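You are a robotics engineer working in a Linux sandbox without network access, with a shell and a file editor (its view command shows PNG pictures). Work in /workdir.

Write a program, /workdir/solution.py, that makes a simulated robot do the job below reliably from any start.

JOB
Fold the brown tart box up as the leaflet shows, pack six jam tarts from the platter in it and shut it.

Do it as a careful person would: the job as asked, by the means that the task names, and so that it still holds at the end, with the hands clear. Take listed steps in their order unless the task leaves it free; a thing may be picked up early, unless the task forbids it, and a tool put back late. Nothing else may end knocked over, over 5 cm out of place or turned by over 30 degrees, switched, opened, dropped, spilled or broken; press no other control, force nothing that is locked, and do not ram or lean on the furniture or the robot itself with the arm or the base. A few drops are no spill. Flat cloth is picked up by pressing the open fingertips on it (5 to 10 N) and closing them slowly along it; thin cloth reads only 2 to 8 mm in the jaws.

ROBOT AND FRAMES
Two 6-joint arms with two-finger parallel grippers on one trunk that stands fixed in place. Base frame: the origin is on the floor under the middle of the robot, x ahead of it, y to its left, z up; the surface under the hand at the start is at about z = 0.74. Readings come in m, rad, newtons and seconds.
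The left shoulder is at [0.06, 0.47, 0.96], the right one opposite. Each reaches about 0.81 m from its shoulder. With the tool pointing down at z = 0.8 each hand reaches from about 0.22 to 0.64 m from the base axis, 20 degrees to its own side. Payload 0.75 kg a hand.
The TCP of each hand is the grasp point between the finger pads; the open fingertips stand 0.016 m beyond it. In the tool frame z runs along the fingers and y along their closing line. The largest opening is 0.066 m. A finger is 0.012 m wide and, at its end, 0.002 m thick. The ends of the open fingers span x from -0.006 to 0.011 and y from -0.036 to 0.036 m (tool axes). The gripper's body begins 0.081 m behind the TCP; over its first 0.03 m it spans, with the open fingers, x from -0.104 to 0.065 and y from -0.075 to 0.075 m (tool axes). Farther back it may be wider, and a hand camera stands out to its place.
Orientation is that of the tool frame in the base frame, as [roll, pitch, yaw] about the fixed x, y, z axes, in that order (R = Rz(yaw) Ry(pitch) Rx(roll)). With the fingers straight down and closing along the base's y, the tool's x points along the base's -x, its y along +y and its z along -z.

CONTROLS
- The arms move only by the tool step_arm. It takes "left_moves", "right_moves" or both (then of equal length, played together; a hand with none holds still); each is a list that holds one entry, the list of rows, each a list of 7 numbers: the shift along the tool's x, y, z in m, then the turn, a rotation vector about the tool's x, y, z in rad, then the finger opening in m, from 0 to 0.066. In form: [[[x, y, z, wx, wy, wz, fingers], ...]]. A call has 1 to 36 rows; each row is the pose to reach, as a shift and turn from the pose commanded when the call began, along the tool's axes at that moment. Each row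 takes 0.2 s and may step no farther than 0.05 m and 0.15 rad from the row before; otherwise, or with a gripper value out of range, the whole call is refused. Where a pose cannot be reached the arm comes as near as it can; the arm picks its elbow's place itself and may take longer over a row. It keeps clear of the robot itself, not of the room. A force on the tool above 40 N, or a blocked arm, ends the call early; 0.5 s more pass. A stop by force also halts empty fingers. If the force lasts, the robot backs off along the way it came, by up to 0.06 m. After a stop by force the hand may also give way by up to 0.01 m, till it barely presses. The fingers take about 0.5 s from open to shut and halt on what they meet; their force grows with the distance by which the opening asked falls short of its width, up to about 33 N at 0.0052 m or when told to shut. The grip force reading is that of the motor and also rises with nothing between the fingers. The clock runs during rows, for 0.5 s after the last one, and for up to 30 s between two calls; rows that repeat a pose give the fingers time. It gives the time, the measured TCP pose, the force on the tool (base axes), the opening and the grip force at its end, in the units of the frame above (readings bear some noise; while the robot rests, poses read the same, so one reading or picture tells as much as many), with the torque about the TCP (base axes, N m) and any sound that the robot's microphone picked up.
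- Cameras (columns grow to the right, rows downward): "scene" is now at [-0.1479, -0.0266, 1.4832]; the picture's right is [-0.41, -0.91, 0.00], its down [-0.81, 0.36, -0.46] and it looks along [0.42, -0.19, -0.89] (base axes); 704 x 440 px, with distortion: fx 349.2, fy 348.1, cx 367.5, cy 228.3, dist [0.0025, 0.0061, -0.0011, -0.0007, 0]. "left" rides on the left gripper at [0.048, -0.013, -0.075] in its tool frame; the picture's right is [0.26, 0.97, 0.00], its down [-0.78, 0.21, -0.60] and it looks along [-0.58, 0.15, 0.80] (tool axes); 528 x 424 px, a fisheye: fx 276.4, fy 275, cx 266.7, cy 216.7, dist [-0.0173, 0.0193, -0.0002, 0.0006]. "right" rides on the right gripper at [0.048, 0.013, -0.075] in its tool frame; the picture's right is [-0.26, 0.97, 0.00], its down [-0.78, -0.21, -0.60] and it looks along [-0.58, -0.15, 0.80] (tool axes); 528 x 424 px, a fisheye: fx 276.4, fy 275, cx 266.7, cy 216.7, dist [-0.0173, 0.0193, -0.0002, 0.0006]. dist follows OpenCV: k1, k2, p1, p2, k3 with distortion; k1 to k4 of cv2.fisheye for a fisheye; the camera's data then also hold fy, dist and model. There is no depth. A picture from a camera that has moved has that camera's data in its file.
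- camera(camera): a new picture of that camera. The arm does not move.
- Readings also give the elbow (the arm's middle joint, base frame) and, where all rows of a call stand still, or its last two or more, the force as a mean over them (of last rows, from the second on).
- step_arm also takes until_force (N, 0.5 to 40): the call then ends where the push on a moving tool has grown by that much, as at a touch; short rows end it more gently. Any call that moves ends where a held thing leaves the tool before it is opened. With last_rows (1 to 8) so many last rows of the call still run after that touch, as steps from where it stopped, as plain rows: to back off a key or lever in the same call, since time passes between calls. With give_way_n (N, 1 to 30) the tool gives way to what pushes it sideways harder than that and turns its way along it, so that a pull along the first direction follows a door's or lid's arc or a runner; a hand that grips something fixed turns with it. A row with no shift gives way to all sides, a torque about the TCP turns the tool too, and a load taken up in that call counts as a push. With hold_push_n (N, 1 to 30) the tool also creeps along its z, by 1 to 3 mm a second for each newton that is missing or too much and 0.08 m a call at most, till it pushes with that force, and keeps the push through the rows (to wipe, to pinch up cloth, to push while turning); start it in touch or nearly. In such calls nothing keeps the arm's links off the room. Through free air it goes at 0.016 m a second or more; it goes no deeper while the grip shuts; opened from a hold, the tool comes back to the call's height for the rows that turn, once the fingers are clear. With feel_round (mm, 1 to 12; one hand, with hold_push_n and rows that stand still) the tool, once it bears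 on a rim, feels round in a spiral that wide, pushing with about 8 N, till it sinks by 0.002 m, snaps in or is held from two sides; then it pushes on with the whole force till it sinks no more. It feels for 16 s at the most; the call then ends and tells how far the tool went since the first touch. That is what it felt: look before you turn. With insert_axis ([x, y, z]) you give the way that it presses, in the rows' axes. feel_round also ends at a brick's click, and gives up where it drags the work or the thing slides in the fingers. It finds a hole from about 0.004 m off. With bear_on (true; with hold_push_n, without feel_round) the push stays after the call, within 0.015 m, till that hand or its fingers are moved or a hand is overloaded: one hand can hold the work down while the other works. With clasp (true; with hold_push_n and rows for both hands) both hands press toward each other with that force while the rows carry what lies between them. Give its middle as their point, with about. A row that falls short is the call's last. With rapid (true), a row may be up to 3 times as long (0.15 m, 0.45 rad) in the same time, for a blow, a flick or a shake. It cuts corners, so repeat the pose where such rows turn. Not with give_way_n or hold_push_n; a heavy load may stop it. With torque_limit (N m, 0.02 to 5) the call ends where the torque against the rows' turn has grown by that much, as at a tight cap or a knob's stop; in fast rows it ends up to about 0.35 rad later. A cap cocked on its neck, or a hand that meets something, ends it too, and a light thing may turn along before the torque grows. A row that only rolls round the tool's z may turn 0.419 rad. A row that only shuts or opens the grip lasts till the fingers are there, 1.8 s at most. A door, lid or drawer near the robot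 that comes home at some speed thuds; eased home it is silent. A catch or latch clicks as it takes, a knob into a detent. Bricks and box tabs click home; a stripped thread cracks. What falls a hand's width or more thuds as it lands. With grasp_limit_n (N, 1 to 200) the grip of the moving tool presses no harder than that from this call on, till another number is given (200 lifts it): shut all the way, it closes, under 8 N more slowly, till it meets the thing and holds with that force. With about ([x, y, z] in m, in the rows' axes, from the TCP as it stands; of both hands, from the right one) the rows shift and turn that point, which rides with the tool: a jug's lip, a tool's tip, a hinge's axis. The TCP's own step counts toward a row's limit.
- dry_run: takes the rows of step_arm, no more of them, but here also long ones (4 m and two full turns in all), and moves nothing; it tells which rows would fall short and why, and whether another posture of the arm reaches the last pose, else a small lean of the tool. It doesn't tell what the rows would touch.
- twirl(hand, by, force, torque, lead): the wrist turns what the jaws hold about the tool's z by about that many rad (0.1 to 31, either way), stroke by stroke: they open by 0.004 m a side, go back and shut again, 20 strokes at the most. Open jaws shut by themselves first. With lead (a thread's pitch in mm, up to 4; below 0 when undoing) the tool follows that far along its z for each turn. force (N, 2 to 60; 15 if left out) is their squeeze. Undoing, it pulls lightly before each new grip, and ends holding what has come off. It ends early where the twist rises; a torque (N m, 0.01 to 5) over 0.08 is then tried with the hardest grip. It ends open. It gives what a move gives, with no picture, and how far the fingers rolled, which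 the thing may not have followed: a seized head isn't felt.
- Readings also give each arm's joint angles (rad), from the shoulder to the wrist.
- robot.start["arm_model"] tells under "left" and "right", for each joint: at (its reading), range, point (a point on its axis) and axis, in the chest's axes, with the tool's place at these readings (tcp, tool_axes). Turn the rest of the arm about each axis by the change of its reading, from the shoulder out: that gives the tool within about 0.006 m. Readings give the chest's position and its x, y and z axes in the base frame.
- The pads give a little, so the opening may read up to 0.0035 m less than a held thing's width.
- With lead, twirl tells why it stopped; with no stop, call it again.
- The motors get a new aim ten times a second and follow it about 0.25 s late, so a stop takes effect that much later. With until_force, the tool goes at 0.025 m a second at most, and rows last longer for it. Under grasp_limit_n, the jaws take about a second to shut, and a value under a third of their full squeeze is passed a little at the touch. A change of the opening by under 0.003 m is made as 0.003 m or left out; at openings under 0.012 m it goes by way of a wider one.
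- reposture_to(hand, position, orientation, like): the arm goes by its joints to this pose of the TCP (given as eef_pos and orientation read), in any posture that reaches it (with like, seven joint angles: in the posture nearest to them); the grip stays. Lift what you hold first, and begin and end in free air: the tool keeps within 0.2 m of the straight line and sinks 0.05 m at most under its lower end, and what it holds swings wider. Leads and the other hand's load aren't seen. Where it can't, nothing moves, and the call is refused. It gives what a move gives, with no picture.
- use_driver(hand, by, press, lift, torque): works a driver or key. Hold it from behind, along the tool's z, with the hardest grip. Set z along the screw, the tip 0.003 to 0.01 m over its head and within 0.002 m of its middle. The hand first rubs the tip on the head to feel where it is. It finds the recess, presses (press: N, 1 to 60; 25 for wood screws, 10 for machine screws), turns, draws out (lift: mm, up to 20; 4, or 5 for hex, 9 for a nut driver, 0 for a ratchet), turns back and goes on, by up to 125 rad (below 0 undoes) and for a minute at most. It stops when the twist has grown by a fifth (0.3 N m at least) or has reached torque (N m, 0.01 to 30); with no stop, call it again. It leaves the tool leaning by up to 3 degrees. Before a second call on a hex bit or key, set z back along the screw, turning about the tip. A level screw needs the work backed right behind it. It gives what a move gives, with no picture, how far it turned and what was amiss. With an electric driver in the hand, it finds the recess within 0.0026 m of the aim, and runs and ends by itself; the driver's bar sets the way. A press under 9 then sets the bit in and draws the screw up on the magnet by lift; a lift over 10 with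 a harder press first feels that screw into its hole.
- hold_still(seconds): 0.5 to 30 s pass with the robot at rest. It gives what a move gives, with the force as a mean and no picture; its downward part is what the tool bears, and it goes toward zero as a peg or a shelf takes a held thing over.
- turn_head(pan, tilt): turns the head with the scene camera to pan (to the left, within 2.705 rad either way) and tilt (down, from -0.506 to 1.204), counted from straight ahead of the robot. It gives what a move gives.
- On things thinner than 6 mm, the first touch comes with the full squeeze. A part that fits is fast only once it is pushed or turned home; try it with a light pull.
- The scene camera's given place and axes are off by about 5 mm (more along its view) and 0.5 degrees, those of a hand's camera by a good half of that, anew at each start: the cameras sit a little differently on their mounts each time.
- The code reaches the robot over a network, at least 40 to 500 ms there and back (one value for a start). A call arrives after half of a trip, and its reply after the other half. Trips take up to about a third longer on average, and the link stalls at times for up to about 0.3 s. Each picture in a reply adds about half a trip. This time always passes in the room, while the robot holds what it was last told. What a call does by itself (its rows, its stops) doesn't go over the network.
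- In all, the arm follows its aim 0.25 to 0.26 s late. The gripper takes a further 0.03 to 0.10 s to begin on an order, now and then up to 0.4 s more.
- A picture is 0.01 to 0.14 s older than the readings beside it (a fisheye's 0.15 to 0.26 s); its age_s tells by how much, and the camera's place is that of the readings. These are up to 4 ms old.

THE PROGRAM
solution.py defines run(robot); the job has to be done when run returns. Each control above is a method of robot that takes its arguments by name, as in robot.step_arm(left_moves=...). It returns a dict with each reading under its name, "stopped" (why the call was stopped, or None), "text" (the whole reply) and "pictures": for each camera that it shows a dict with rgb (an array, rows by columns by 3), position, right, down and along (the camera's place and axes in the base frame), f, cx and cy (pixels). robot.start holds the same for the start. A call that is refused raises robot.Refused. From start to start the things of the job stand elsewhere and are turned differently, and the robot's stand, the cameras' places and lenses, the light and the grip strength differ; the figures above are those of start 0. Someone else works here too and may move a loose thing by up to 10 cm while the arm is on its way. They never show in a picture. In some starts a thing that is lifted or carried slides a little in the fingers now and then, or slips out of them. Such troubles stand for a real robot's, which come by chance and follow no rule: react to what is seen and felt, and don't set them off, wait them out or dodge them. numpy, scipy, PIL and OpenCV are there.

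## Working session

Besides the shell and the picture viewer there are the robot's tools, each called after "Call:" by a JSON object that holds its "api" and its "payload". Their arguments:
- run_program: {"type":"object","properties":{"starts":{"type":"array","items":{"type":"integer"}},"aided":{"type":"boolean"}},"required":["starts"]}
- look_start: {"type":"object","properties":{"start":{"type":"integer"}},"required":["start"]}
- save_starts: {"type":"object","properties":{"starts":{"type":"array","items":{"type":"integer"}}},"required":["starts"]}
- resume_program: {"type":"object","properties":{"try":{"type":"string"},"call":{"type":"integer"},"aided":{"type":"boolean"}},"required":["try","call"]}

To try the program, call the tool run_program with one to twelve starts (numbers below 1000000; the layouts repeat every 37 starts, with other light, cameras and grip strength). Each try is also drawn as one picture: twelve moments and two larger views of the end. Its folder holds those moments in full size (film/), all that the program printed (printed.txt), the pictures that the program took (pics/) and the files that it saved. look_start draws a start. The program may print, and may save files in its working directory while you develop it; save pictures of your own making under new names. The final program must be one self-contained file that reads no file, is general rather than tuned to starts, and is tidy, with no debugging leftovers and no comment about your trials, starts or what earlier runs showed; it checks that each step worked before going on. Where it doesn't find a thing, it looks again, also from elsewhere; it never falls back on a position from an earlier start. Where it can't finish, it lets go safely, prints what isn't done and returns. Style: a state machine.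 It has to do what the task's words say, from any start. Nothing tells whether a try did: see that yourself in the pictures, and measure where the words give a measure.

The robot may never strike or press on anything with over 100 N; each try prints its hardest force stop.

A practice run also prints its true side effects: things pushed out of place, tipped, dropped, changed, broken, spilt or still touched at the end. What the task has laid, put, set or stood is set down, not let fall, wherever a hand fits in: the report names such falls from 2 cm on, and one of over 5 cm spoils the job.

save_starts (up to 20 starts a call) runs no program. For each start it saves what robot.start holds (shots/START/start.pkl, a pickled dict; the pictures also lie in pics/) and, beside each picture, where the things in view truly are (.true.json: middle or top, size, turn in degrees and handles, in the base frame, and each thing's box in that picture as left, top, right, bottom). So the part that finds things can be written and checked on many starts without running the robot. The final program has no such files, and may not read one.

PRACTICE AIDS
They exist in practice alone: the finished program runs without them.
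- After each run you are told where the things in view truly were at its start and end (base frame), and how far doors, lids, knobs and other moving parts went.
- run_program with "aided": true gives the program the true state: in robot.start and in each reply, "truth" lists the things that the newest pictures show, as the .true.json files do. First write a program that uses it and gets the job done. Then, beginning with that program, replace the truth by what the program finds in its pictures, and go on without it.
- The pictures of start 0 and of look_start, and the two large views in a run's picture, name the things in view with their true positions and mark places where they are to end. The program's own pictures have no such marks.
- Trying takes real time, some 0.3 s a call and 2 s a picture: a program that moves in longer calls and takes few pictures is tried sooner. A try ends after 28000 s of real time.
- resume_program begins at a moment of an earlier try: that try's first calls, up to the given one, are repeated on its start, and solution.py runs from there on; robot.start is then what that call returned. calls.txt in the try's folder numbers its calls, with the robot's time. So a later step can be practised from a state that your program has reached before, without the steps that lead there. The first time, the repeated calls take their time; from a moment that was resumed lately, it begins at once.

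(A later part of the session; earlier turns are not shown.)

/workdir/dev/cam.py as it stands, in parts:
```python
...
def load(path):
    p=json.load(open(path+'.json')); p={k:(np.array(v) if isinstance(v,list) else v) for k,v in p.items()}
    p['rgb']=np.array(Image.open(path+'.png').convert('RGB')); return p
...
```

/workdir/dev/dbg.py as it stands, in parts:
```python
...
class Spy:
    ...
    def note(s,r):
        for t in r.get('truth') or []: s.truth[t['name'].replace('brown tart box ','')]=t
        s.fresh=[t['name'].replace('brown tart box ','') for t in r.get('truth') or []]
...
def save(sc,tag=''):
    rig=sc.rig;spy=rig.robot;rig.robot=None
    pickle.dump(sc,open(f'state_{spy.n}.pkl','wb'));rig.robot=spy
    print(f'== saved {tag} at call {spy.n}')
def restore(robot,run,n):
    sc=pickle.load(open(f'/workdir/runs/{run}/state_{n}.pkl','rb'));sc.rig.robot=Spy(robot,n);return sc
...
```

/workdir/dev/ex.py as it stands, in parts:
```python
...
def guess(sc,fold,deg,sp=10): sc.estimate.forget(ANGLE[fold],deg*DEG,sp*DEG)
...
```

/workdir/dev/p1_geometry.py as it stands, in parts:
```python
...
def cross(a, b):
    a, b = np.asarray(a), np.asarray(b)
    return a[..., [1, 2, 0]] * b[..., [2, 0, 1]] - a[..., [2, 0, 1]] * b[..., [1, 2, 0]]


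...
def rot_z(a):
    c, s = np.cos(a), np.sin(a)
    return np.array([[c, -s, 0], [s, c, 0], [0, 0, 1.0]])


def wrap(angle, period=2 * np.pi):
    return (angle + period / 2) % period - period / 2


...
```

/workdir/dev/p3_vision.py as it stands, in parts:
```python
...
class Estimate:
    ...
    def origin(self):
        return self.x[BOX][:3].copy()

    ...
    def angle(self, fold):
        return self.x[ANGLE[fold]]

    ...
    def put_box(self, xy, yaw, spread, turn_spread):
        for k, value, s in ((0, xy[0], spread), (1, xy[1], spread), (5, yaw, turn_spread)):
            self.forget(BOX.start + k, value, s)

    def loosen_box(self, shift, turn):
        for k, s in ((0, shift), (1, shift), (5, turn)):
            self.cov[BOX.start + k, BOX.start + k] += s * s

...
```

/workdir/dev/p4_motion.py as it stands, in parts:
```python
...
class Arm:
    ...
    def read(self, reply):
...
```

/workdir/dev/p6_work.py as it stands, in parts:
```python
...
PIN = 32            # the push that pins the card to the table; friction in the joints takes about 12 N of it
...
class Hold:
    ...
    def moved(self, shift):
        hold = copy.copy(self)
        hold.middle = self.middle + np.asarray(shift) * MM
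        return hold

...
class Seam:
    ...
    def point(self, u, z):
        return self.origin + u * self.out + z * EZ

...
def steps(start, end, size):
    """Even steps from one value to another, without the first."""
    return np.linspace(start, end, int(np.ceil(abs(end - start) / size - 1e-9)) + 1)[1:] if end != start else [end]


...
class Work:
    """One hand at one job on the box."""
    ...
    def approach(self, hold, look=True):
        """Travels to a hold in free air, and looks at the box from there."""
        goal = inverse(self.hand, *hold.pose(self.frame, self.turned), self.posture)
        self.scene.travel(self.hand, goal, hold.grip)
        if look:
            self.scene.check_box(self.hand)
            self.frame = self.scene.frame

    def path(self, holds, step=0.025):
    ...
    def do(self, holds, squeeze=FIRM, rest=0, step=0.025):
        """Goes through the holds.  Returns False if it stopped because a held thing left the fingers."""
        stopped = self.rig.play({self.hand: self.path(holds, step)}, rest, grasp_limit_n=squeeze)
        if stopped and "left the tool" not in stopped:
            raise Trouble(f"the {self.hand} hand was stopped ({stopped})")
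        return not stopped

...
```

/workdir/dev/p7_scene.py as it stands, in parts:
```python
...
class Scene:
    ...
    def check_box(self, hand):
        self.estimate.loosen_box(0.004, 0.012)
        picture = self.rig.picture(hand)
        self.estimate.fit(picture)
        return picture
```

```bash
cd /workdir/dev; cat p6_work.py p7_scene.py ex.py ops.py dbg.py lib.py
```

```text
# ---------------------------------------------------------------- working on the box
# A hold is a place of the hand in the box's frame: in mm, with z counted from the table.

PIN = 32            # the push that pins the card to the table; friction in the joints takes about 12 N of it
FIRM = 200          # the hardest grip


class Hold:
    def __init__(self, point, along, closing, width, finger=0, grip=None, push=0):
        """`point` is the end of the pad ahead (1) or behind (-1) along `closing`, or the middle (0)."""
        self.axes = tool_axes(along, closing)
        self.middle = (np.asarray(point, float) - finger * width / 2 * self.axes[:, 1]) * MM
        self.width = width * MM
        self.grip = self.width if grip is None else grip * MM
        self.push = push

    def pose(self, frame, turned):
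        axes = frame[1] @ self.axes * [turned, turned, 1]
        return frame[0] + frame[1] @ self.middle - axes @ TIP_CENTRE, axes

    def moved(self, shift):
        hold = copy.copy(self)
        hold.middle = self.middle + np.asarray(shift) * MM
        return hold

    def drawn_back(self, distance):
        return self.moved(-distance * self.axes[:, 2])


class Seam:
    """The upright plane across a crease that lies on the table: u runs outward from the crease."""

    def __init__(self, x, y, out):
        self.origin, self.out = np.array([x, y, 0.0]), np.asarray(out, float)

    def point(self, u, z):
        return self.origin + u * self.out + z * EZ

    def toward(self, angle):
        return np.cos(angle * DEG) * self.out + np.sin(angle * DEG) * EZ

    def hold(self, u, z, lean, width, finger=-1, **options):
        """The inner fingertip at (u, z), with the hand leaning inward."""
        return Hold(self.point(u, z), self.toward(lean - 90), self.toward(lean), width, finger, **options)

    def on_flap(self, angle, radius, width, **options):
        """The fingers along the faces of the flap, with their ends at a radius from the crease."""
        return Hold(self.point(0, 1.5) + radius * self.toward(angle), -self.toward(angle),
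                    self.toward(angle - 90), width, **options)


def steps(start, end, size):
    """Even steps from one value to another, without the first."""
    return np.linspace(start, end, int(np.ceil(abs(end - start) / size - 1e-9)) + 1)[1:] if end != start else [end]


def table_frame(xy, yaw):
    return np.array([*xy[:2], TABLE_Z]), rot_z(yaw)


def best_posture(hand, holds, frame, blocks, other=None, near=None):
    """The way round and posture in which a hand gets through the holds best: (score, turned, joints)."""
    best = None
    for turned in (1, -1):
        poses = [hold.pose(frame, turned) for hold in holds]
        if max(np.linalg.norm(p - WRIST_TO_TCP * r[:, 2] - shoulder(hand)) for p, r in poses) > 0.59:
            continue
        poses = poses[:1] + [pose for a, b in zip(poses, poses[1:]) for pose in line(a, b, 0.06, 0.18)]
        for q in wrist_postures(inverse(hand, *poses[0])):
            path = follow(hand, q, poses)
            if path is None or (np.array(path)[:, 4] * np.sign(q[4])).min() < 0.22:
                continue
            slack = min(map(joint_margin, path))
            gap = clearance(hand, path, max(hold.width for hold in holds), blocks, other).min()
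            if slack > 0.09 and gap > 0.012:
                score = min(slack, 0.3) + 10 * min(gap, 0.035) - 0.1 * abs(np.array(path)[:, 3]).max()
                score -= 0 if near is None else 0.04 * abs(q - near).max()
                if best is None or score > best[0]:
                    best = (score, turned, q)
    return best


class Work:
    """One hand at one job on the box."""

    def __init__(self, scene, hand, holds):
        self.scene, self.rig, self.hand = scene, scene.rig, hand
        self.arm = self.rig.arms[hand]
        self.frame = scene.frame
        best = best_posture(hand, holds, self.frame, scene.obstacles, scene.other_arm(hand), self.arm.aimed_joints)
        if best is None:
            raise Trouble(f"the {hand} hand can't work where the box stands")
        _, self.turned, self.posture = best

    @property
    def width(self):
        return self.arm.width / MM

    def fingertip(self, finger=0):
        """Where the end of a pad truly is, in the box's frame."""
        position, axes = self.arm.pose
        tip = position + axes @ (TIP_CENTRE + finger * self.turned * self.arm.width / 2 * EY)
        return (tip - self.frame[0]) @ self.frame[1] / MM

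    def approach(self, hold, look=True):
        """Travels to a hold in free air, and looks at the box from there."""
        goal = inverse(self.hand, *hold.pose(self.frame, self.turned), self.posture)
        self.scene.travel(self.hand, goal, hold.grip)
        if look:
            self.scene.check_box(self.hand)
            self.frame = self.scene.frame

    def path(self, holds, step=0.025):
        poses, extras, last = [], [], self.arm.aimed_pose
        for hold in holds:
            poses += line(last, hold.pose(self.frame, self.turned), step, 0.12)
            extras += [(hold.grip, hold.push)] * (len(poses) - len(extras))
            last = poses[-1]
        joints = follow(self.hand, self.arm.aimed_joints, poses)
        if joints is None:
            raise Trouble(f"the {self.hand} hand can't reach its work")
        return [(q, *extra) for q, extra in zip(joints, extras)]

    def do(self, holds, squeeze=FIRM, rest=0, step=0.025):
        """Goes through the holds.  Returns False if it stopped because a held thing left the fingers."""
        stopped = self.rig.play({self.hand: self.path(holds, step)}, rest, grasp_limit_n=squeeze)
        if stopped and "left the tool" not in stopped:
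            raise Trouble(f"the {self.hand} hand was stopped ({stopped})")
        return not stopped

    def arrive(self, hold):
        """Goes to a hold that touches nothing, exactly."""
        self.do([hold], rest=1)
        self.rig.settle(self.hand)
# ---------------------------------------------------------------- what stands on the table

class Scene:
    """The box, the things around it, and the ways between them."""

    def __init__(self, rig):
        self.rig, self.estimate = rig, rig.estimate
        self.things = {}

    @property
    def frame(self):
        return table_frame(self.estimate.origin, self.estimate.yaw)

    @property
    def obstacles(self):
        return [SHOULDER_PLATE, *self.things.values()]

    def other_arm(self, hand):
        arm = self.rig.arms[OTHER[hand]]
        return arm_points(arm.hand, arm.true_joints, arm.width)

    def travel(self, hand, goal, grip=None):
        arm = self.rig.arms[hand]
        blocks = self.obstacles + [TABLE] + box_blocks(self.estimate.poses())
        route = find_route(hand, arm.aimed_joints, goal, max(arm.width, grip or 0), blocks, self.other_arm(hand))
        stopped = self.rig.play({hand: [(q, grip, 0) for q in route]}, rest=2, grasp_limit_n=FIRM)
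        if stopped:
            raise Trouble(f"the {hand} hand was stopped on its way ({stopped})")

    def check_box(self, hand):
        self.estimate.loosen_box(0.004, 0.012)
        picture = self.rig.picture(hand)
        self.estimate.fit(picture)
        return picture
from dbg import *
def cam_pose(hand,eye,target,up):
    s=-SIDE[hand];v=unit([-0.2,-0.15*s,0.9]);d=unit(target-eye)
    A=tool_axes(v,EY);B=tool_axes(d,up);R=B@A.T
    return eye-R@np.array([.048,.013*s,-.075]),R
HOME={h:inverse(h,np.array([.33,.45*SIDE[h],1.05]),DOWN) for h in HANDS}
def calibrate(sc,h,views):
    rig=sc.rig;e=rig.estimate;a=rig.arms[h]
    for eye,tg,tw in views:
        P,R=cam_pose(h,e.origin+e.axes@eye,e.origin+e.axes@tg,rot_z(tw)@EY)
        sc.travel(h,inverse(h,P,R));p=rig.picture(h);nf=e.fit_fingers(p,a.width);sh=e.fit(p)
        print(nf,round(sh,2),len(p.matched),e.x[OFFSETS[h]]/DEG,e.x[MOUNT[h]][:3]/MM,e.origin/MM,round(e.yaw/DEG,2))
RV=(((0,-.1,.3),(0,-.08,0),0),((-.1,.08,.2),(0,.06,0),.6),((.08,-.0,.17),(0,.04,0),-.6),((-.05,-.25,.2),(0,-.2,0),1.3))
LV=(((0,.28,.24),(0,.08,0),0),((-.06,.22,.2),(0,.1,0),.7),((.03,.3,.2),(0,.12,0),-.5))
def begin(robot):
    rig=Rig(Spy(robot));sc=Scene(rig);e=rig.estimate
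    for h in HANDS: rig.reposture(h,HOME[h])
    p=rig.picture('scene');s,xy,yaw=find_flat_blank(p);e.put_box(xy,yaw,.012,.04);print(s,e.fit(p))
    t=rig.robot.truth['platter'];sc.things['platter']=Block([*t['centre'][:2],.755],rot_z(t['yaw']*DEG),(.085,.135,.02))
    return sc
def guess(sc,fold,deg,sp=10): sc.estimate.forget(ANGLE[fold],deg*DEG,sp*DEG)
def angles(sc): return {k:round(float(sc.estimate.angle(k)/DEG),1) for k in FOLDS if abs(sc.estimate.angle(k))>.005}
def note(w,tag,pic=False):
    a=w.arm;r=w.rig.robot
    if pic: r.camera(camera=w.hand if pic is True else pic)
    print(r.n,'%.0fs'%w.rig.reply['clock'],tag,'in',w.fingertip(-1).round(1),'w %.1f'%w.width,'sq',a.squeeze,'F',(w.frame[1].T@a.force).round(0),truth(r) if pic else '')
_cb=Scene.check_box
def _check(self,hand):
    p=_cb(self,hand);keep(self.rig,p,'loc');self.last=None
    print('   look',self.rig.robot.n,'%.2f'%(p.matched.mean() if hasattr(p,'matched') else -1),self.estimate.origin[:2]/MM,round(self.estimate.yaw/DEG,1),angles(self),'|',truth(self.rig.robot));return p
Scene.check_box=_check
from ex import *
def pinch_outline(seam,length,inset,most):
    width=min(66,length+inset+5)
    return [seam.hold(-inset,z,lean,width) for z,lean in ((70,0),(3.5,-3),(3.5,most/2),(3.5,most))]
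def pinch(sc,seam,length,angle,inset,most,squeeze,gap=1.2,late=5):
    w=Work(sc,'right',pinch_outline(seam,length,inset,most))
    span=inset+length*np.cos(angle*DEG)+1.5*np.sin(angle*DEG);wide=min(66,span+5);lean=(gap-3)/wide/DEG
    def pinned(lean,width,grip=None,push=PIN,z=3.5): return seam.hold(-inset,z,lean,width,grip=grip,push=push)
    w.approach(pinned(0,wide,push=0,z=70));w.arrive(pinned(lean,wide,push=0,z=7))
    w.do([pinned(lean,wide,push=0,z=4)]+[pinned(lean,wide)]*3+[pinned(lean,span,span-8)]*6,squeeze);note(w,'grip span %.1f'%span)
    held=w.width
    ok=w.do([pinned(a,held-max(a,0)*.08,held-11) for a in steps(lean,24,3.5)],squeeze);note(w,'24',True);held=w.width;lean=24
    if ok:
        ok=w.do([pinned(a,held-(a-24)*.15,held-12) for a in steps(24,most,4)],late,rest=1);note(w,'top',True);held=w.width;lean=most
    if ok:
        inset=-(w.fingertip(-1)-seam.origin)@seam.out
        w.do([pinned(a,held,held-9) for a in steps(most,most-20,6)],late);lean=most-20
    w.do([pinned(lean,held+3,push=PIN/2),pinned(lean,held+6,push=0,z=6),pinned(lean,min(66,held+12),push=0,z=15),pinned(lean,min(66,held+12),push=0,z=65)],late,rest=1)
def lift_ear(sc,s):
    n='far' if s>0 else 'near'
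    pinch(sc,Seam(s*114,-EAR_Y,-EY),51.4,0,8,38,5);guess(sc,n+' back ear',18,6);sc.check_box('right')
def fold_over(sc,seam,length,angle,most):
    wide=length*np.cos(angle*DEG)+14
    w=Work(sc,'right',[seam.hold(-3,70,0,wide),seam.hold(-3,5,0,wide),seam.on_flap(115,20,3),seam.on_flap(most,15,3)])
    w.approach(seam.hold(-3,70,0,wide));w.arrive(seam.hold(-3,5.5,0,wide))
    edge=length*np.cos(angle*DEG);depth=length*np.sin(angle*DEG)-4;r=length-depth-4
    w.do([seam.hold(-3+1.5*t,5.5+(r-5.5)*t*t,0,wide+(3-wide)*t,grip=max(0,wide+(-3-wide)*t)) for t in np.linspace(0,1,9)[1:]],rest=2);note(w,'clamp r %.1f'%r,True)
    r=w.fingertip()[2]-1.5-7
    w.do([seam.on_flap(a,r,3,grip=0) for a in steps(90,most-6,5)],rest=1);note(w,'most-6',True)
    w.do([seam.on_flap(a,r,3,grip=0) for a in steps(most-6,most,2)],rest=1);note(w,'most',True)
    w.do([seam.on_flap(a,r+5,3,grip=0) for a in steps(most,82,6.5)]+[seam.on_flap(82,r+5,22)]*3+[seam.on_flap(82,75,22)],rest=1)
def raise_side(sc,s):
    n='far' if s>0 else 'near';e=sc.estimate
    for k in range(3):
        ang=e.angle(n+' side')/DEG
        if ang>29: break
        if ang<8: pinch(sc,Seam(s*SIDE_X,-106,s*EX),41.6,ang,12,38,10)
        else: pinch(sc,Seam(s*SIDE_X,-70,s*EX),43.5,ang,12,40,10)
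        guess(sc,n+' side',ang+18,9);guess(sc,n+' back ear',e.angle(n+' back ear')/DEG,5);e.loosen_box(.006,.02);sc.check_box('right');save(sc)
    fold_over(sc,Seam(s*SIDE_X,-98,s*EX),43.5,e.angle(n+' side')/DEG,137)
    guess(sc,n+' side',80,5);guess(sc,n+' back ear',10,7);sc.estimate.loosen_box(.008,.03);sc.check_box('right')

def corner_hold(sx,sy,tip,lean,z=3.5,push=PIN,pin=(30,-30)):
    reach=np.array([-sx*(tip[0]-pin[0]),sy*(tip[1]-pin[1]),0.])
    return Seam(sx*(SIDE_X-pin[0]),sy*(EAR_Y+pin[1]),unit(reach)).hold(0,z,lean,min(66,np.linalg.norm(reach)),push=push)
SWEEP=[((-24,7),4),((-17,16),4),((-9,23),4),((0,27),4),((9,27),4),((17,23),5),((24,16),5),((29,8),6),((32,0),7),((34,-7),8),((35,-13),9),((35,-18),10),((34,-22),11)]
def sweep_ear(sc,sx,sy):
    n=('far' if sx>0 else 'near')+(' front ear' if sy>0 else ' back ear')
    H=[corner_hold(sx,sy,*s) for s in SWEEP]
    w=Work(sc,'right',[corner_hold(sx,sy,*SWEEP[0],z=80)]+H[::3])
    w.approach(corner_hold(sx,sy,*SWEEP[0],z=80,push=0));w.arrive(corner_hold(sx,sy,*SWEEP[0],z=8,push=0));note(w,'in',True)
    w.do([corner_hold(sx,sy,*SWEEP[0],z=4,push=0),H[0]]+H[:7]);note(w,'mid',True)
    w.do(H[7:],rest=2);note(w,'end',True)
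    last=((27,30),5)
    w.do([corner_hold(sx,sy,*s) for s in (((33,-10),9),((31,4),7),((29,18),6),last)]+[corner_hold(sx,sy,*last,push=PIN/2),corner_hold(sx,sy,*last,z=6,push=0),corner_hold(sx,sy,*last,z=80,push=0)],rest=1)
    guess(sc,n,68,8);sc.estimate.loosen_box(.005,.02);sc.check_box('right')
from lib import *
import time
class Spy:
    """Wraps the robot: counts calls, keeps truth."""
    def __init__(s,robot,n=0): s._r=robot;s.n=n;s.start=robot.start;s.Refused=robot.Refused;s.truth={};s.note(robot.start)
    def note(s,r):
        for t in r.get('truth') or []: s.truth[t['name'].replace('brown tart box ','')]=t
        s.fresh=[t['name'].replace('brown tart box ','') for t in r.get('truth') or []]
    def __getattr__(s,k):
        f=getattr(s._r,k)
        def g(**a):
            r=f(**a);s.n+=1;s.note(r)
            ex=[l for l in r['text'].split('\n') if any(w in l for w in('sound','click','thud','stopped','reach','heard'))]
            if ex: print('   !',s.n,k,ex)
            return r
        return g
TN={'left side':'far side','right side':'near side','left front ear':'far front ear','right front ear':'near front ear','left back ear':'far back ear','right back ear':'near back ear','front wall':'front','wall top':'top','inner wall':'inner','back wall':'back','lid':'lid','lid flap':'flap','left lid wing':'far wing','right lid wing':'near wing'}
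def truth(spy):
    s=' '.join(f"{TN[k]}={spy.truth[k]['now']:.1f}" for k in spy.fresh if k in TN and abs(spy.truth[k]['now'])>.25)
    if 'brown tart box' in spy.fresh: b=spy.truth['brown tart box'];s+=f" box={b['centre'][:2]} {wrap(b['yaw']-180,360)} tilt {b['tilt']}"
    return s
def save(sc,tag=''):
    rig=sc.rig;spy=rig.robot;rig.robot=None
    pickle.dump(sc,open(f'state_{spy.n}.pkl','wb'));rig.robot=spy
    print(f'== saved {tag} at call {spy.n}')
def restore(robot,run,n):
    sc=pickle.load(open(f'/workdir/runs/{run}/state_{n}.pkl','rb'));sc.rig.robot=Spy(robot,n);return sc
def keep(rig,pic,tag):
    cv2.imwrite(f'o{rig.robot.n:03d}_{tag}.png',overlay(pic)[...,::-1])
import glob,pickle,json,sys,os
for _f in sorted(glob.glob('/workdir/dev/p[0-9]*_*.py')): exec(compile(open(_f).read(),_f,'exec'))
np.set_printoptions(precision=2,suppress=True,linewidth=200)
def rpy(o): return Rotation.from_euler('xyz',o).as_matrix()
def overlay(pic,s=2):
    im=cv2.resize(pic.rgb,None,fx=s,fy=s,interpolation=cv2.INTER_CUBIC)
    if hasattr(pic,'edges'):
        for u,m in zip(pic.edges['pixels'],pic.matched): cv2.circle(im,tuple(int(round(a)) for a in (u+.5)*s-.5),1,(0,0,255) if m else (255,0,0),-1)
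    return im
def grid(ims,cols,out='/tmp/m.png'):
    h=max(i.shape[0] for i in ims);w=max(i.shape[1] for i in ims);W=np.zeros((h*((len(ims)+cols-1)//cols),w*cols,3),np.uint8)
    for k,i in enumerate(ims): W[h*(k//cols):h*(k//cols)+i.shape[0],w*(k%cols):w*(k%cols)+i.shape[1]]=i
    cv2.imwrite(out,W[...,::-1])
```

View /workdir/start0/pics/000_scene.png

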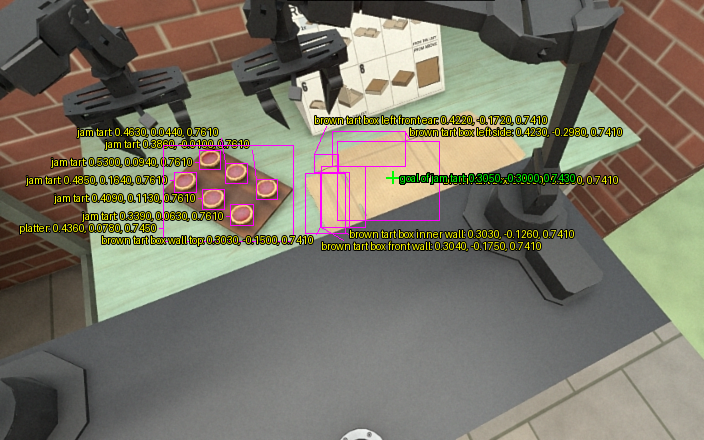

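```bash
cd /workdir/runs/050_start3; ls . film pics | head -120; tail -30 printed.txt
```

```text
.:
calls.txt
film
film.png
o086_loc.png
o099_loc.png
o101_loc.png
o110_loc.png
o112_loc.png
o121_loc.png
o123_loc.png
o132_loc.png
o134_loc.png
o143_loc.png
o145_loc.png
o155_loc.png
o157_loc.png
o165_loc.png
pics
printed.txt
solution.py
state_110.pkl
state_121.pkl
state_132.pkl
state_143.pkl
state_155.pkl
state_165.pkl
state_99.pkl

film:
00_19s.png
01_37s.png
02_49s.png
03_67s.png
04_86s.png
05_97s.png
06_120s.png
07_135s.png
08_162s.png
09_191s.png
10_213s.png
11_250s.png

pics:
107_right.json
107_right.png
110_right.json
110_right.png
119_right.json
119_right.png
121_right.json
121_right.png
125_right.json
125_right.png
127_right.json
127_right.png
132_right.json
132_right.png
134_right.json
134_right.png
137_right.json
137_right.png
140_right.json
140_right.png
143_right.json
143_right.png
145_right.json
145_right.png
148_right.json
148_right.png
150_right.json
150_right.png
152_right.json
152_right.png
156_right.json
156_right.png
158_right.json
158_right.png
160_right.json
160_right.png
162_right.json
162_right.png
165_right.json
165_right.png
168_right.json
168_right.png
170_right.json
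170_right.png
173_right.json
173_right.png
175_right.json
175_right.png
177_right.json
177_right.png
181_right.json
181_right.png
184_right.json
184_right.png
186_right.json
186_right.png
188_right.json
188_right.png
191_right.json
191_right.png
193_right.json
193_right.png
195_right.json
195_right.png
197_right.json
197_right.png
199_right.json
199_right.png
   look 112 0.91 [ 426.49 -206.93] -7.4 {'far side': 79.5, 'far back ear': 10.0, 'near side': 34.5, 'near back ear': 18.5} | near back ear=19.4 near side=33.1 far back ear=3.2 far side=77.3 box=[0.425, -0.213] -8.0 tilt 0
115 176s clamp r 18.4 in [-90.1 -93.8  24.5] w 2.5 sq 33.4 F [-1. -1.  1.] near back ear=1.9 near side=86.1 far back ear=3.2 far side=77.2 box=[0.434, -0.213] -9.0 tilt 0
117 179s most-6 in [-78.7 -95.6  18.5] w 2.2 sq 33.0 F [ 3. -1. 10.] near back ear=0.6 near side=129.4 far back ear=3.2 far side=77.2 box=[0.429, -0.213] -8.0 tilt 0
119 180s most in [-77.8 -95.8  16.8] w 2.2 sq 33.5 F [ 3.  0. 10.] near back ear=-0.3 near side=135.0 far back ear=3.2 far side=77.2 near front ear=-0.7 box=[0.428, -0.213] -8.0 tilt 0
   look 121 0.85 [ 427.26 -208.22] -7.2 {'far side': 79.5, 'far back ear': 9.8, 'near side': 70.8, 'near back ear': 9.9} | near back ear=8.2 near side=73.1 far back ear=3.2 near front ear=-0.9 far side=77.1 box=[0.426, -0.214] -8.0 tilt 0
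== saved  at call 121
   look 123 0.78 [ 428.53 -207.44] -7.3 {'far side': 79.3, 'far back ear': 10.0, 'near side': 70.6, 'near back ear': 9.3} | near back ear=8.2 near side=73.1 far back ear=3.2 far side=77.1 near front ear=-0.9 box=[0.426, -0.214] -8.0 tilt 0
126 191s in in [-66.7 -68.1   8. ] w 65.8 sq 0.0 F [ 1.  1. -3.] near back ear=8.2 near side=73.1 far back ear=3.2 far side=77.1 near front ear=-0.9 box=[0.426, -0.214] -8.0 tilt 0
128 194s mid in [-68.5 -74.5   2.9] w 45.7 sq 0.0 F [-5. -7. 22.] near back ear=66.1 near side=77.1 far back ear=3.2 far side=77.1 near front ear=-0.9 box=[0.426, -0.215] -8.0 tilt 0
130 197s end in [-65.8 -78.8   3.3] w 8.0 sq 0.1 F [-4. -7. 22.] near back ear=118.8 near side=74.9 far back ear=3.2 far side=77.1 near front ear=-0.9 box=[0.426, -0.217] -8.0 tilt 0
   look 132 0.85 [ 428.27 -204.15] -7.7 {'far side': 79.2, 'far back ear': 9.9, 'near side': 70.2, 'near back ear': 62.2} | near back ear=62.4 near side=71.5 far back ear=3.2 far side=77.1 near front ear=-0.9 box=[0.428, -0.209] -8.0 tilt 0
== saved  at call 132
   look 134 0.87 [ 426.92 -203.27] -8.2 {'far side': 79.1, 'far back ear': 10.0, 'near side': 70.0, 'near back ear': 62.3} | near front ear=-0.9 near side=71.5 near back ear=62.4 far front ear=-1.0 far side=77.1 box=[0.428, -0.209] -8.0 tilt 0
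137 207s in in [-66.4  68.5   7.9] w 65.5 sq 0.1 F [ 2.  3. -2.] near front ear=-0.9 near side=71.5 far front ear=-1.0 near back ear=62.4 far side=77.1 box=[0.428, -0.209] -8.0 tilt 0
139 211s mid in [-67.8  68.8   3.8] w 46.5 sq 0.0 F [ 2.  1. 19.] near front ear=68.0 near side=84.3 far front ear=-1.0 far side=77.1 near back ear=62.4 box=[0.428, -0.209] -8.0 tilt 0
141 213s end in [-67.   71.1   3.9] w 9.0 sq 0.1 F [ 1.  3. 17.] near front ear=127.2 near side=74.8 far front ear=-1.0 far side=77.1 near back ear=62.3 box=[0.428, -0.208] -8.0 tilt 0
   look 143 0.84 [ 427.06 -209.52] -7.6 {'far side': 78.7, 'far back ear': 10.4, 'near side': 69.9, 'near front ear': 64.5, 'near back ear': 62.4} | near front ear=67.0 near side=72.0 far front ear=-1.0 far side=77.1 near back ear=62.2 box=[0.426, -0.215] -8.0 tilt 0
== saved  at call 143
   look 145 0.67 [ 428.2  -210.06] -7.7 {'far side': 78.3, 'far back ear': 10.7, 'near side': 70.0, 'near front ear': 64.7, 'near back ear': 62.4} | far front ear=-1.0 far side=77.1 near front ear=67.0 far back ear=3.2 near side=72.0 box=[0.426, -0.215] -8.0 tilt 0
149 225s in in [66.1 68.1  8.5] w 66.0 sq 0.0 F [-0.  1. -2.] far front ear=-1.0 far side=77.1 near front ear=67.0 far back ear=3.2 near side=72.0 box=[0.426, -0.215] -8.0 tilt 0
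151 228s mid in [66.  70.   3.6] w 46.0 sq 0.2 F [ 3.  2. 19.] far front ear=67.3 far side=88.3 near front ear=67.0 near side=72.0 far back ear=3.2 box=[0.428, -0.214] -8.0 tilt 0
153 231s end in [64.6 74.   3.6] w 7.5 sq 0.1 F [ 1.  3. 16.] far front ear=126.9 far side=78.9 near front ear=66.9 near side=72.0 far back ear=3.2 box=[0.428, -0.213] -8.0 tilt 0
   look 155 0.78 [ 431.4 -217.5] -6.8 {'far side': 78.4, 'far front ear': 66.7, 'far back ear': 10.4, 'near side': 70.0, 'near front ear': 64.7, 'near back ear': 62.4} | far front ear=67.5 far side=75.9 near front ear=66.8 near side=72.0 far back ear=3.2 box=[0.427, -0.221] -8.0 tilt 0
== saved  at call 155
   look 157 0.58 [ 428.92 -216.89] -7.9 {'far side': 78.3, 'far front ear': 66.8, 'far back ear': 10.4, 'near side': 70.0, 'near front ear': 64.7, 'near back ear': 62.4} | far back ear=3.2 far side=75.9 near back ear=62.1 far front ear=67.5 near side=72.0 box=[0.427, -0.221] -8.0 tilt 0
159 240s in in [ 65.8 -67.7   7.7] w 66.0 sq 0.1 F [1. 0. 1.] far back ear=3.2 far side=75.9 near back ear=62.1 far front ear=67.5 near side=72.0 box=[0.427, -0.221] -8.0 tilt 0
161 243s mid in [ 64.5 -67.6   3. ] w 46.0 sq 0.0 F [-3. -0. 18.] far back ear=70.3 far side=84.4 near back ear=62.1 near side=72.0 far front ear=67.5 box=[0.428, -0.223] -8.0 tilt 0
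163 246s end in [ 64.6 -71.6   3.2] w 8.0 sq 0.3 F [-4. -3. 19.] far back ear=130.1 far side=81.2 near back ear=62.1 far front ear=67.4 near side=72.0 box=[0.428, -0.225] -9.0 tilt 0
   look 165 0.83 [ 433.13 -214.06] -7.7 {'far side': 78.3, 'far front ear': 66.8, 'far back ear': 67.4, 'near side': 70.0, 'near front ear': 64.7, 'near back ear': 62.4} | far back ear=68.7 far side=75.8 near back ear=62.0 near side=72.0 far front ear=67.3 box=[0.431, -0.219] -8.0 tilt 0
== saved  at call 165
```

View /workdir/runs/050_start3/film/11_250s.png

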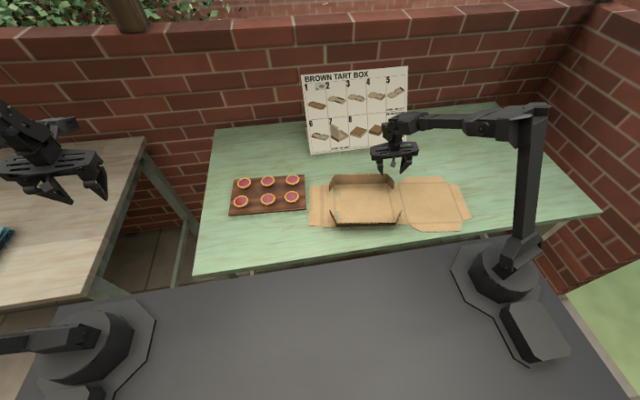

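View /workdir/runs/050_start3/o165_loc.png

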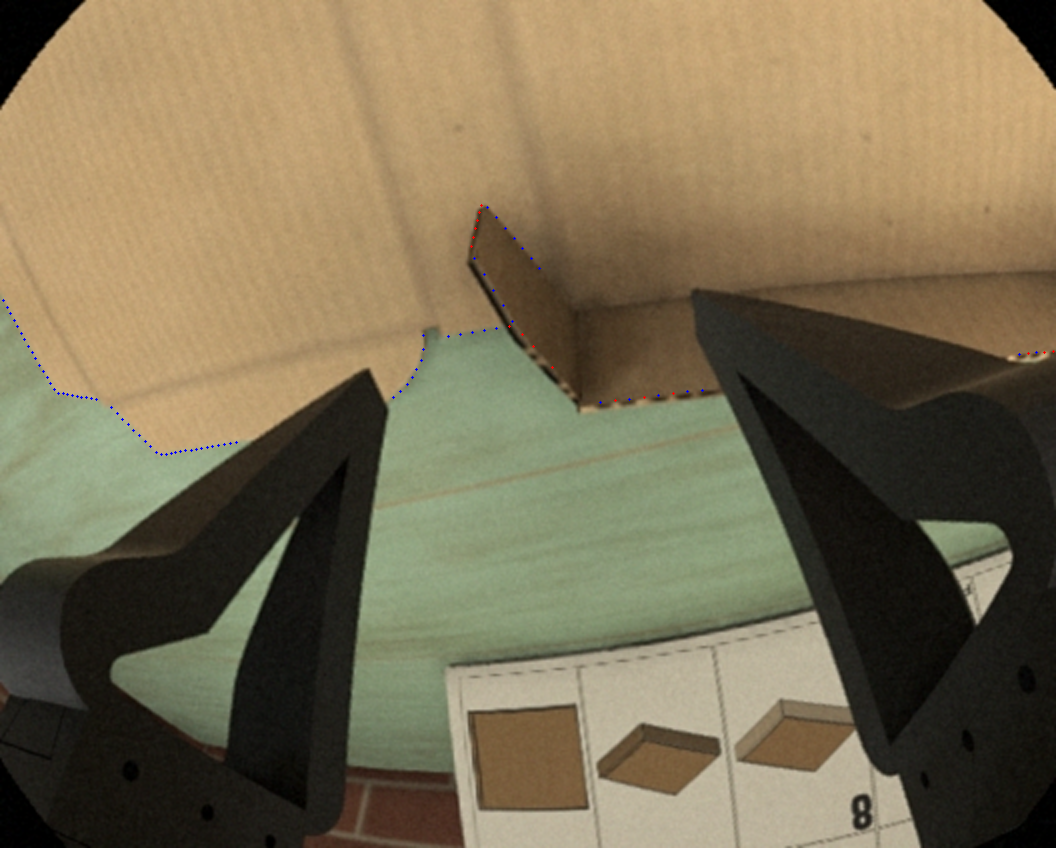

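```bash
cd /workdir; ls shots/3 shots/3/pics; python -c "
import json
for t in json.load(open('shots/3/pics/000_scene.true.json')): print(t)
" 2>&1 | cut -c1-420; head -c 600 shots/3/pics/000_scene.true.json
```

```text
shots/3:
pics
start.pkl

shots/3/pics:
000_left.json
000_left.png
000_left.true.json
000_right.json
000_right.png
000_right.true.json
000_scene.json
000_scene.png
000_scene.true.json
time_s
things
{"time_s": 0.0, "things": [{"name": "brown tart box", "centre": [0.439, -0.214, 0.742], "size": [0.193, 0.203, 0.003], "yaw": 173.0, "tilt": 0, "foot_top_z": [0.74, 0.743], "box": [365, 199, 433, 248]}, {"name": "jam tart", "centre": [0.573, 0.11, 0.761], "size": [0.05, 0.05, 0.021], "yaw": 18.0, "tilt": 0, "foot_top_z": [0.75, 0.771], "box": [287, 194, 303, 207]}, {"name": "brown tart box inside", "top": [0.438, -0.215, 0.743], "size": [0.166, 0.166], "yaw": 173.0}, {"name": "jam tart", "centre": [0.577, 0.196, 0.761], "size": [0.05, 0.05, 0.021], "yaw": 42.0, "tilt": 0, "foot_top_z": [0.75, 
```

```bash
cd /workdir; python -c "
import json
for t in json.load(open('shots/3/pics/000_scene.true.json'))['things']: print(t)
" 2>&1 | cut -c1-520; tail -3 runs/050_start3/calls.txt | cut -c1-300
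```

```text
{'name': 'brown tart box', 'centre': [0.439, -0.214, 0.742], 'size': [0.193, 0.203, 0.003], 'yaw': 173.0, 'tilt': 0, 'foot_top_z': [0.74, 0.743], 'box': [365, 199, 433, 248]}
{'name': 'jam tart', 'centre': [0.573, 0.11, 0.761], 'size': [0.05, 0.05, 0.021], 'yaw': 18.0, 'tilt': 0, 'foot_top_z': [0.75, 0.771], 'box': [287, 194, 303, 207]}
{'name': 'brown tart box inside', 'top': [0.438, -0.215, 0.743], 'size': [0.166, 0.166], 'yaw': 173.0}
{'name': 'jam tart', 'centre': [0.577, 0.196, 0.761], 'size': [0.05, 0.05, 0.021], 'yaw': 42.0, 'tilt': 0, 'foot_top_z': [0.75, 0.771], 'box': [262, 195, 277, 209]}
{'name': 'jam tart', 'centre': [0.566, 0.018, 0.761], 'size': [0.05, 0.05, 0.021], 'yaw': 32.0, 'tilt': 0, 'foot_top_z': [0.75, 0.771], 'box': [315, 192, 330, 205]}
{'name': 'jam tart', 'centre': [0.491, 0.204, 0.761], 'size': [0.05, 0.05, 0.021], 'yaw': 78.0, 'tilt': 0, 'foot_top_z': [0.75, 0.771], 'box': [258, 215, 274, 230]}
{'name': 'jam tart', 'centre': [0.486, 0.11, 0.761], 'size': [0.05, 0.05, 0.021], 'yaw': 1.0, 'tilt': 0, 'foot_top_z': [0.75, 0.771], 'box': [287, 213, 304, 227]}
{'name': 'jam tart', 'centre': [0.483, 0.027, 0.761], 'size': [0.05, 0.05, 0.021], 'yaw': 43.0, 'tilt': 0, 'foot_top_z': [0.75, 0.771], 'box': [314, 210, 330, 224]}
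{'name': 'brown tart box front wall', 'centre': [0.454, -0.091, 0.742], 'moves': 'turns', 'axis': [0.99, -0.13, 0.0], 'pivot': [0.452, -0.113, 0.742], 'now': -0.1, 'shut_open': [90.0, 0.0], 'box': [353, 201, 367, 249]}
{'name': 'brown tart box right front ear', 'centre': [0.338, -0.074, 0.742], 'handles': [[0.344, -0.054, 0.742]], 'moves': 'turns', 'axis': [0.99, -0.13, 0.0], 'pivot': [0.333, -0.101, 0.742], 'now': 0.0, 'shut_open': [90.0, 0.0], 'box': [350, 248, 369, 260]}
{'name': 'brown tart box wall top', 'centre': [0.458, -0.067, 0.742], 'moves': 'turns', 'axis': [0.99, -0.13, 0.0], 'pivot': [0.457, -0.07, 0.742], 'now': -0.0, 'shut_open': [90.0, 0.0], 'box': [351, 202, 353, 248]}
{'name': 'brown tart box right side', 'centre': [0.321, -0.198, 0.742], 'moves': 'turns', 'axis': [0.13, 0.99, 0.0], 'pivot': [0.343, -0.201, 0.742], 'now': 0.0, 'shut_open': [90.0, 0.0], 'box': [368, 246, 434, 260]}
{'name': 'brown tart box inner wall', 'centre': [0.461, -0.042, 0.742], 'handles': [[0.462, -0.029, 0.742]], 'moves': 'turns', 'axis': [0.99, -0.13, 0.0], 'pivot': [0.458, -0.063, 0.742], 'now': -0.0, 'shut_open': [90.0, 0.0], 'box': [337, 202, 352, 248]}
{'name': 'brown tart box left front ear', 'centre': [0.572, -0.104, 0.742], 'handles': [[0.566, -0.083, 0.742]], 'moves': 'turns', 'axis': [0.99, -0.13, 0.0], 'pivot': [0.569, -0.131, 0.742], 'now': 0.0, 'shut_open': [90.0, 0.0], 'box': [350, 193, 366, 202]}
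{'name': 'brown tart box left side', 'centre': [0.556, -0.229, 0.742], 'moves': 'turns', 'axis': [-0.13, -0.99, 0.0], 'pivot': [0.534, -0.226, 0.742], 'now': 0.0, 'shut_open': [90.0, 0.0], 'box': [365, 190, 422, 201]}
{'name': 'platter', 'centre': [0.529, 0.111, 0.745], 'size': [0.17, 0.27, 0.01], 'yaw': -3.0, 'tilt': 0, 'foot_top_z': [0.74, 0.75], 'box': [253, 191, 339, 238]}
163 246.2 s camera
164 249.6 s step_arm
165 249.8 s camera
```

```bash
cd /workdir; cat > /tmp/lay.py <<'E'
import sys;sys.path.insert(0,'/workdir/dev')
from lib import *
for s in range(37):
    T=json.load(open(f'shots/{s}/pics/000_scene.true.json'))['things']
    b=[t for t in T if t['name']=='brown tart box'];p=[t for t in T if t['name']=='platter']
    if not b or not p: print(s,'missing',len(b),len(p));continue
    b,p=b[0],p[0];yb=wrap(b['yaw']-180,360);R=rot_z(yb*DEG)[:2,:2]
    c=np.array(p['centre'][:2])+np.array([(a*.085,d*.135) for a in(1,-1) for d in (1,-1)])@rot_z(p['yaw']*DEG)[:2,:2].T
    rel=(c-b['centre'][:2])@R
    print(s,b['centre'][:2],yb,'platter',p['centre'][:2],p['yaw'],'miny %.3f at x %.2f'%(c[:,1].min(),c[c[:,1].argmin(),0]),'gap %.0f'%(rel[:,1].min()*1000-196),'relX %.0f'%(((np.array(p['centre'][:2])-b['centre'][:2])@R)[0]*1000),len([t for t in T if t['name']=='jam tart']))
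E
python /tmp/lay.py
```

```text
0 [0.305, -0.299] 0.0 platter [0.436, 0.078] 125.0 miny -0.069 at x 0.37 gap 34 relX 131 6
1 [0.371, -0.089] 0.0 platter [0.496, 0.228] 107.0 miny 0.107 at x 0.39 gap 0 relX 125 6
2 [0.364, -0.248] 2.0 platter [0.419, 0.152] 104.0 miny 0.037 at x 0.31 gap 91 relX 69 6
3 [0.439, -0.214] -7.0 platter [0.529, 0.111] -3.0 miny -0.028 at x 0.61 gap -3 relX 50 6
4 [0.413, -0.037] -25.0 platter [0.38, 0.277] 74.0 miny 0.158 at x 0.49 gap -30 relX -163 6
5 [0.441, -0.23] 10.0 platter [0.373, 0.117] -92.0 miny 0.027 at x 0.50 gap 46 relX -7 6
6 [0.374, -0.242] 10.0 platter [0.373, 0.097] -93.0 miny 0.005 at x 0.50 gap 25 relX 58 6
7 missing 1 0
8 [0.434, -0.112] -4.0 platter [0.451, 0.251] 19.0 miny 0.096 at x 0.41 gap 10 relX -8 6
9 [0.449, -0.116] 17.0 platter [0.572, 0.224] -168.0 miny 0.074 at x 0.52 gap -49 relX 217 6
10 [0.401, -0.143] 4.0 platter [0.411, 0.252] 39.0 miny 0.094 at x 0.43 gap 38 relX 38 6
11 [0.378, -0.281] -28.0 platter [0.391, 0.136] 166.0 miny -0.016 at x 0.44 gap 27 relX -184 6
12 [0.381, -0.302] -34.0 platter [0.382, 0.152] -27.0 miny -0.007 at x 0.40 gap 37 relX -253 6
13 [0.477, -0.269] 18.0 platter [0.407, 0.123] 155.0 miny -0.035 at x 0.43 gap 42 relX 55 6
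14 [0.318, -0.251] 8.0 platter [0.446, 0.104] 113.0 miny -0.027 at x 0.35 gap 21 relX 176 6
15 [0.397, -0.21] 1.0 platter [0.447, 0.147] -23.0 miny -0.010 at x 0.47 gap 2 relX 56 6
16 [0.334, -0.12] 10.0 platter [0.44, 0.183] -142.0 miny 0.024 at x 0.46 gap -75 relX 157 6
17 [0.438, -0.087] -1.0 platter [0.461, 0.245] 116.0 miny 0.109 at x 0.38 gap -1 relX 17 6
18 [0.349, -0.063] -7.0 platter [0.395, 0.3] -43.0 miny 0.143 at x 0.37 gap 11 relX 1 6
19 [0.352, -0.292] -4.0 platter [0.377, 0.077] -82.0 miny -0.026 at x 0.26 gap 63 relX -1 6
20 [0.408, -0.183] -31.0 platter [0.405, 0.191] -123.0 miny 0.046 at x 0.47 gap 33 relX -195 6
21 [0.304, -0.181] 5.0 platter [0.426, 0.153] 60.0 miny 0.012 at x 0.50 gap -21 relX 151 6
22 [0.427, -0.218] 5.0 platter [0.472, 0.122] -103.0 miny 0.009 at x 0.58 gap 16 relX 74 6
23 [0.5, -0.221] 12.0 platter [0.521, 0.212] -107.0 miny 0.091 at x 0.63 gap 83 relX 111 6
24 [0.538, -0.243] -8.0 platter [0.51, 0.211] 76.0 miny 0.096 at x 0.62 gap 151 relX -91 6
25 [0.36, -0.2] 3.0 platter [0.377, 0.156] 44.0 miny -0.000 at x 0.41 gap 1 relX 36 6
26 [0.441, -0.124] -27.0 platter [0.419, 0.175] 99.0 miny 0.070 at x 0.30 gap -88 relX -155 6
27 [0.338, -0.246] -31.0 platter [0.374, 0.214] 175.0 miny 0.072 at x 0.45 gap 58 relX -206 6
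28 [0.495, -0.284] 17.0 platter [0.463, 0.144] -40.0 miny -0.014 at x 0.44 gap 78 relX 95 6
29 [0.397, -0.112] -23.0 platter [0.509, 0.29] 114.0 miny 0.157 at x 0.42 gap 61 relX -54 6
30 [0.443, -0.324] -3.0 platter [0.394, 0.074] 105.0 miny -0.043 at x 0.29 gap 76 relX -70 6
31 missing 1 0
32 [0.312, -0.268] -31.0 platter [0.365, 0.174] -26.0 miny 0.015 at x 0.38 gap 68 relX -182 6
33 [0.311, -0.258] -21.0 platter [0.387, 0.119] 40.0 miny -0.039 at x 0.41 gap 43 relX -64 6
34 [0.297, -0.303] 6.0 platter [0.414, 0.157] -144.0 miny -0.002 at x 0.42 gap 90 relX 164 6
35 [0.487, -0.226] -17.0 platter [0.56, 0.139] 130.0 miny -0.013 at x 0.51 gap 15 relX -37 6
36 [0.422, -0.278] -23.0 platter [0.454, 0.099] -75.0 miny -0.018 at x 0.35 gap 13 relX -118 6
```

```bash
cd /workdir/dev
python - <<'E'
s=open('p6_work.py').read()
s=s.replace('''    def drawn_back(self, distance):''','''    def swung(self, pivot, turn):
        """The hold turned by a rotation vector about a point."""
        hold, pivot = copy.copy(self), np.asarray(pivot) * MM
        hold.axes, hold.middle = rot(turn) @ self.axes, pivot + rot(turn) @ (self.middle - pivot)
        return hold

    def pushing(self, push):
        hold = copy.copy(self)
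        hold.push = push
        return hold

    def drawn_back(self, distance):''')
open('p6_work.py','w').write(s)
E
cat >> ops.py <<'E'

def pin_hold(y=-25,lean=0,z=3.5,push=PIN,x=0,width=60):
    return Hold((x,y,z),rot(lean*DEG*EX)@-EZ,EX,width,push=push)
def drag(sc,xy,yaw):
    e=sc.estimate;f=sc.frame;shift=np.r_[(np.array(xy)-e.origin[:2]),0]@f[1]/MM;turn=wrap(yaw-e.yaw)
    n=int(max(np.linalg.norm(shift)/15,abs(turn)/.06))+1
    H=[pin_hold(0).swung((0,0,0),turn*t*EZ).moved(shift*t) for t in np.linspace(0,1,n+1)]
    w=Work(sc,'right',[H[0].moved(80*EZ),H[0],H[-1]])
    w.approach(H[0].moved(80*EZ).pushing(0),look=False)
    w.do([H[0].moved(8*EZ).pushing(0),H[0].moved(1*EZ).pushing(0),H[0]]+H+[H[-1],H[-1].pushing(PIN/2),H[-1].moved(5*EZ).pushing(0),H[-1].moved(110*EZ).pushing(0)],rest=2)
    e.put_box(xy,yaw,.008,.03);sc.check_box('right')
def side_hold(sc,s,y,lean,width,r=17,**o):
    a=sc.estimate.angle(('far' if s>0 else 'near')+' side');up=np.cos(a)*s*EX+np.sin(a)*EZ
    return Hold(np.array([s*SIDE_X,y,1.5])+r*up,-(np.cos(lean*DEG)*up+np.sin(lean*DEG)*EY),cross(up,EY),width,**o)
def pitch(sc,s,end,most,push=16,lean=-15):
    y=end*76;piv=(0,FRONT_Y if end>0 else BACK_Y,1.5)
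    shut=side_hold(sc,s,y,end*lean,3,grip=0);op=side_hold(sc,s,y,end*lean,24)
    def at(a): return shut.swung(piv,-end*a*DEG*EX).pushing(push*min(1,a/15))
    w=Work(sc,'right',[op.drawn_back(70),op,at(most/2),at(most)])
    w.approach(op.drawn_back(70));w.do([op]+[shut]*4,rest=1);note(w,'grip',True)
    w.do([at(a) for a in steps(0,most/2,5)],rest=1);note(w,'half','scene')
    w.do([at(a) for a in steps(most/2,most,5)],rest=1);note(w,'most','scene')
    w.do([at(a) for a in steps(most,0,6)]+[op]*3+[op.drawn_back(70)],rest=2)
    guess(sc,'front' if end>0 else 'back',25,10);sc.estimate.loosen_box(.008,.03);sc.check_box('right')
E
cat > ../solution.py <<'E'
import sys;sys.path.insert(0,'/workdir/dev')
from ops import *
def run(robot):
    sc=restore(robot,'050_start3',165)
    drag(sc,(.41,-.255),-5*DEG);save(sc)
    pitch(sc,1,1,60);save(sc)
    sc.robot=None
E
```

```text
(no output)
```

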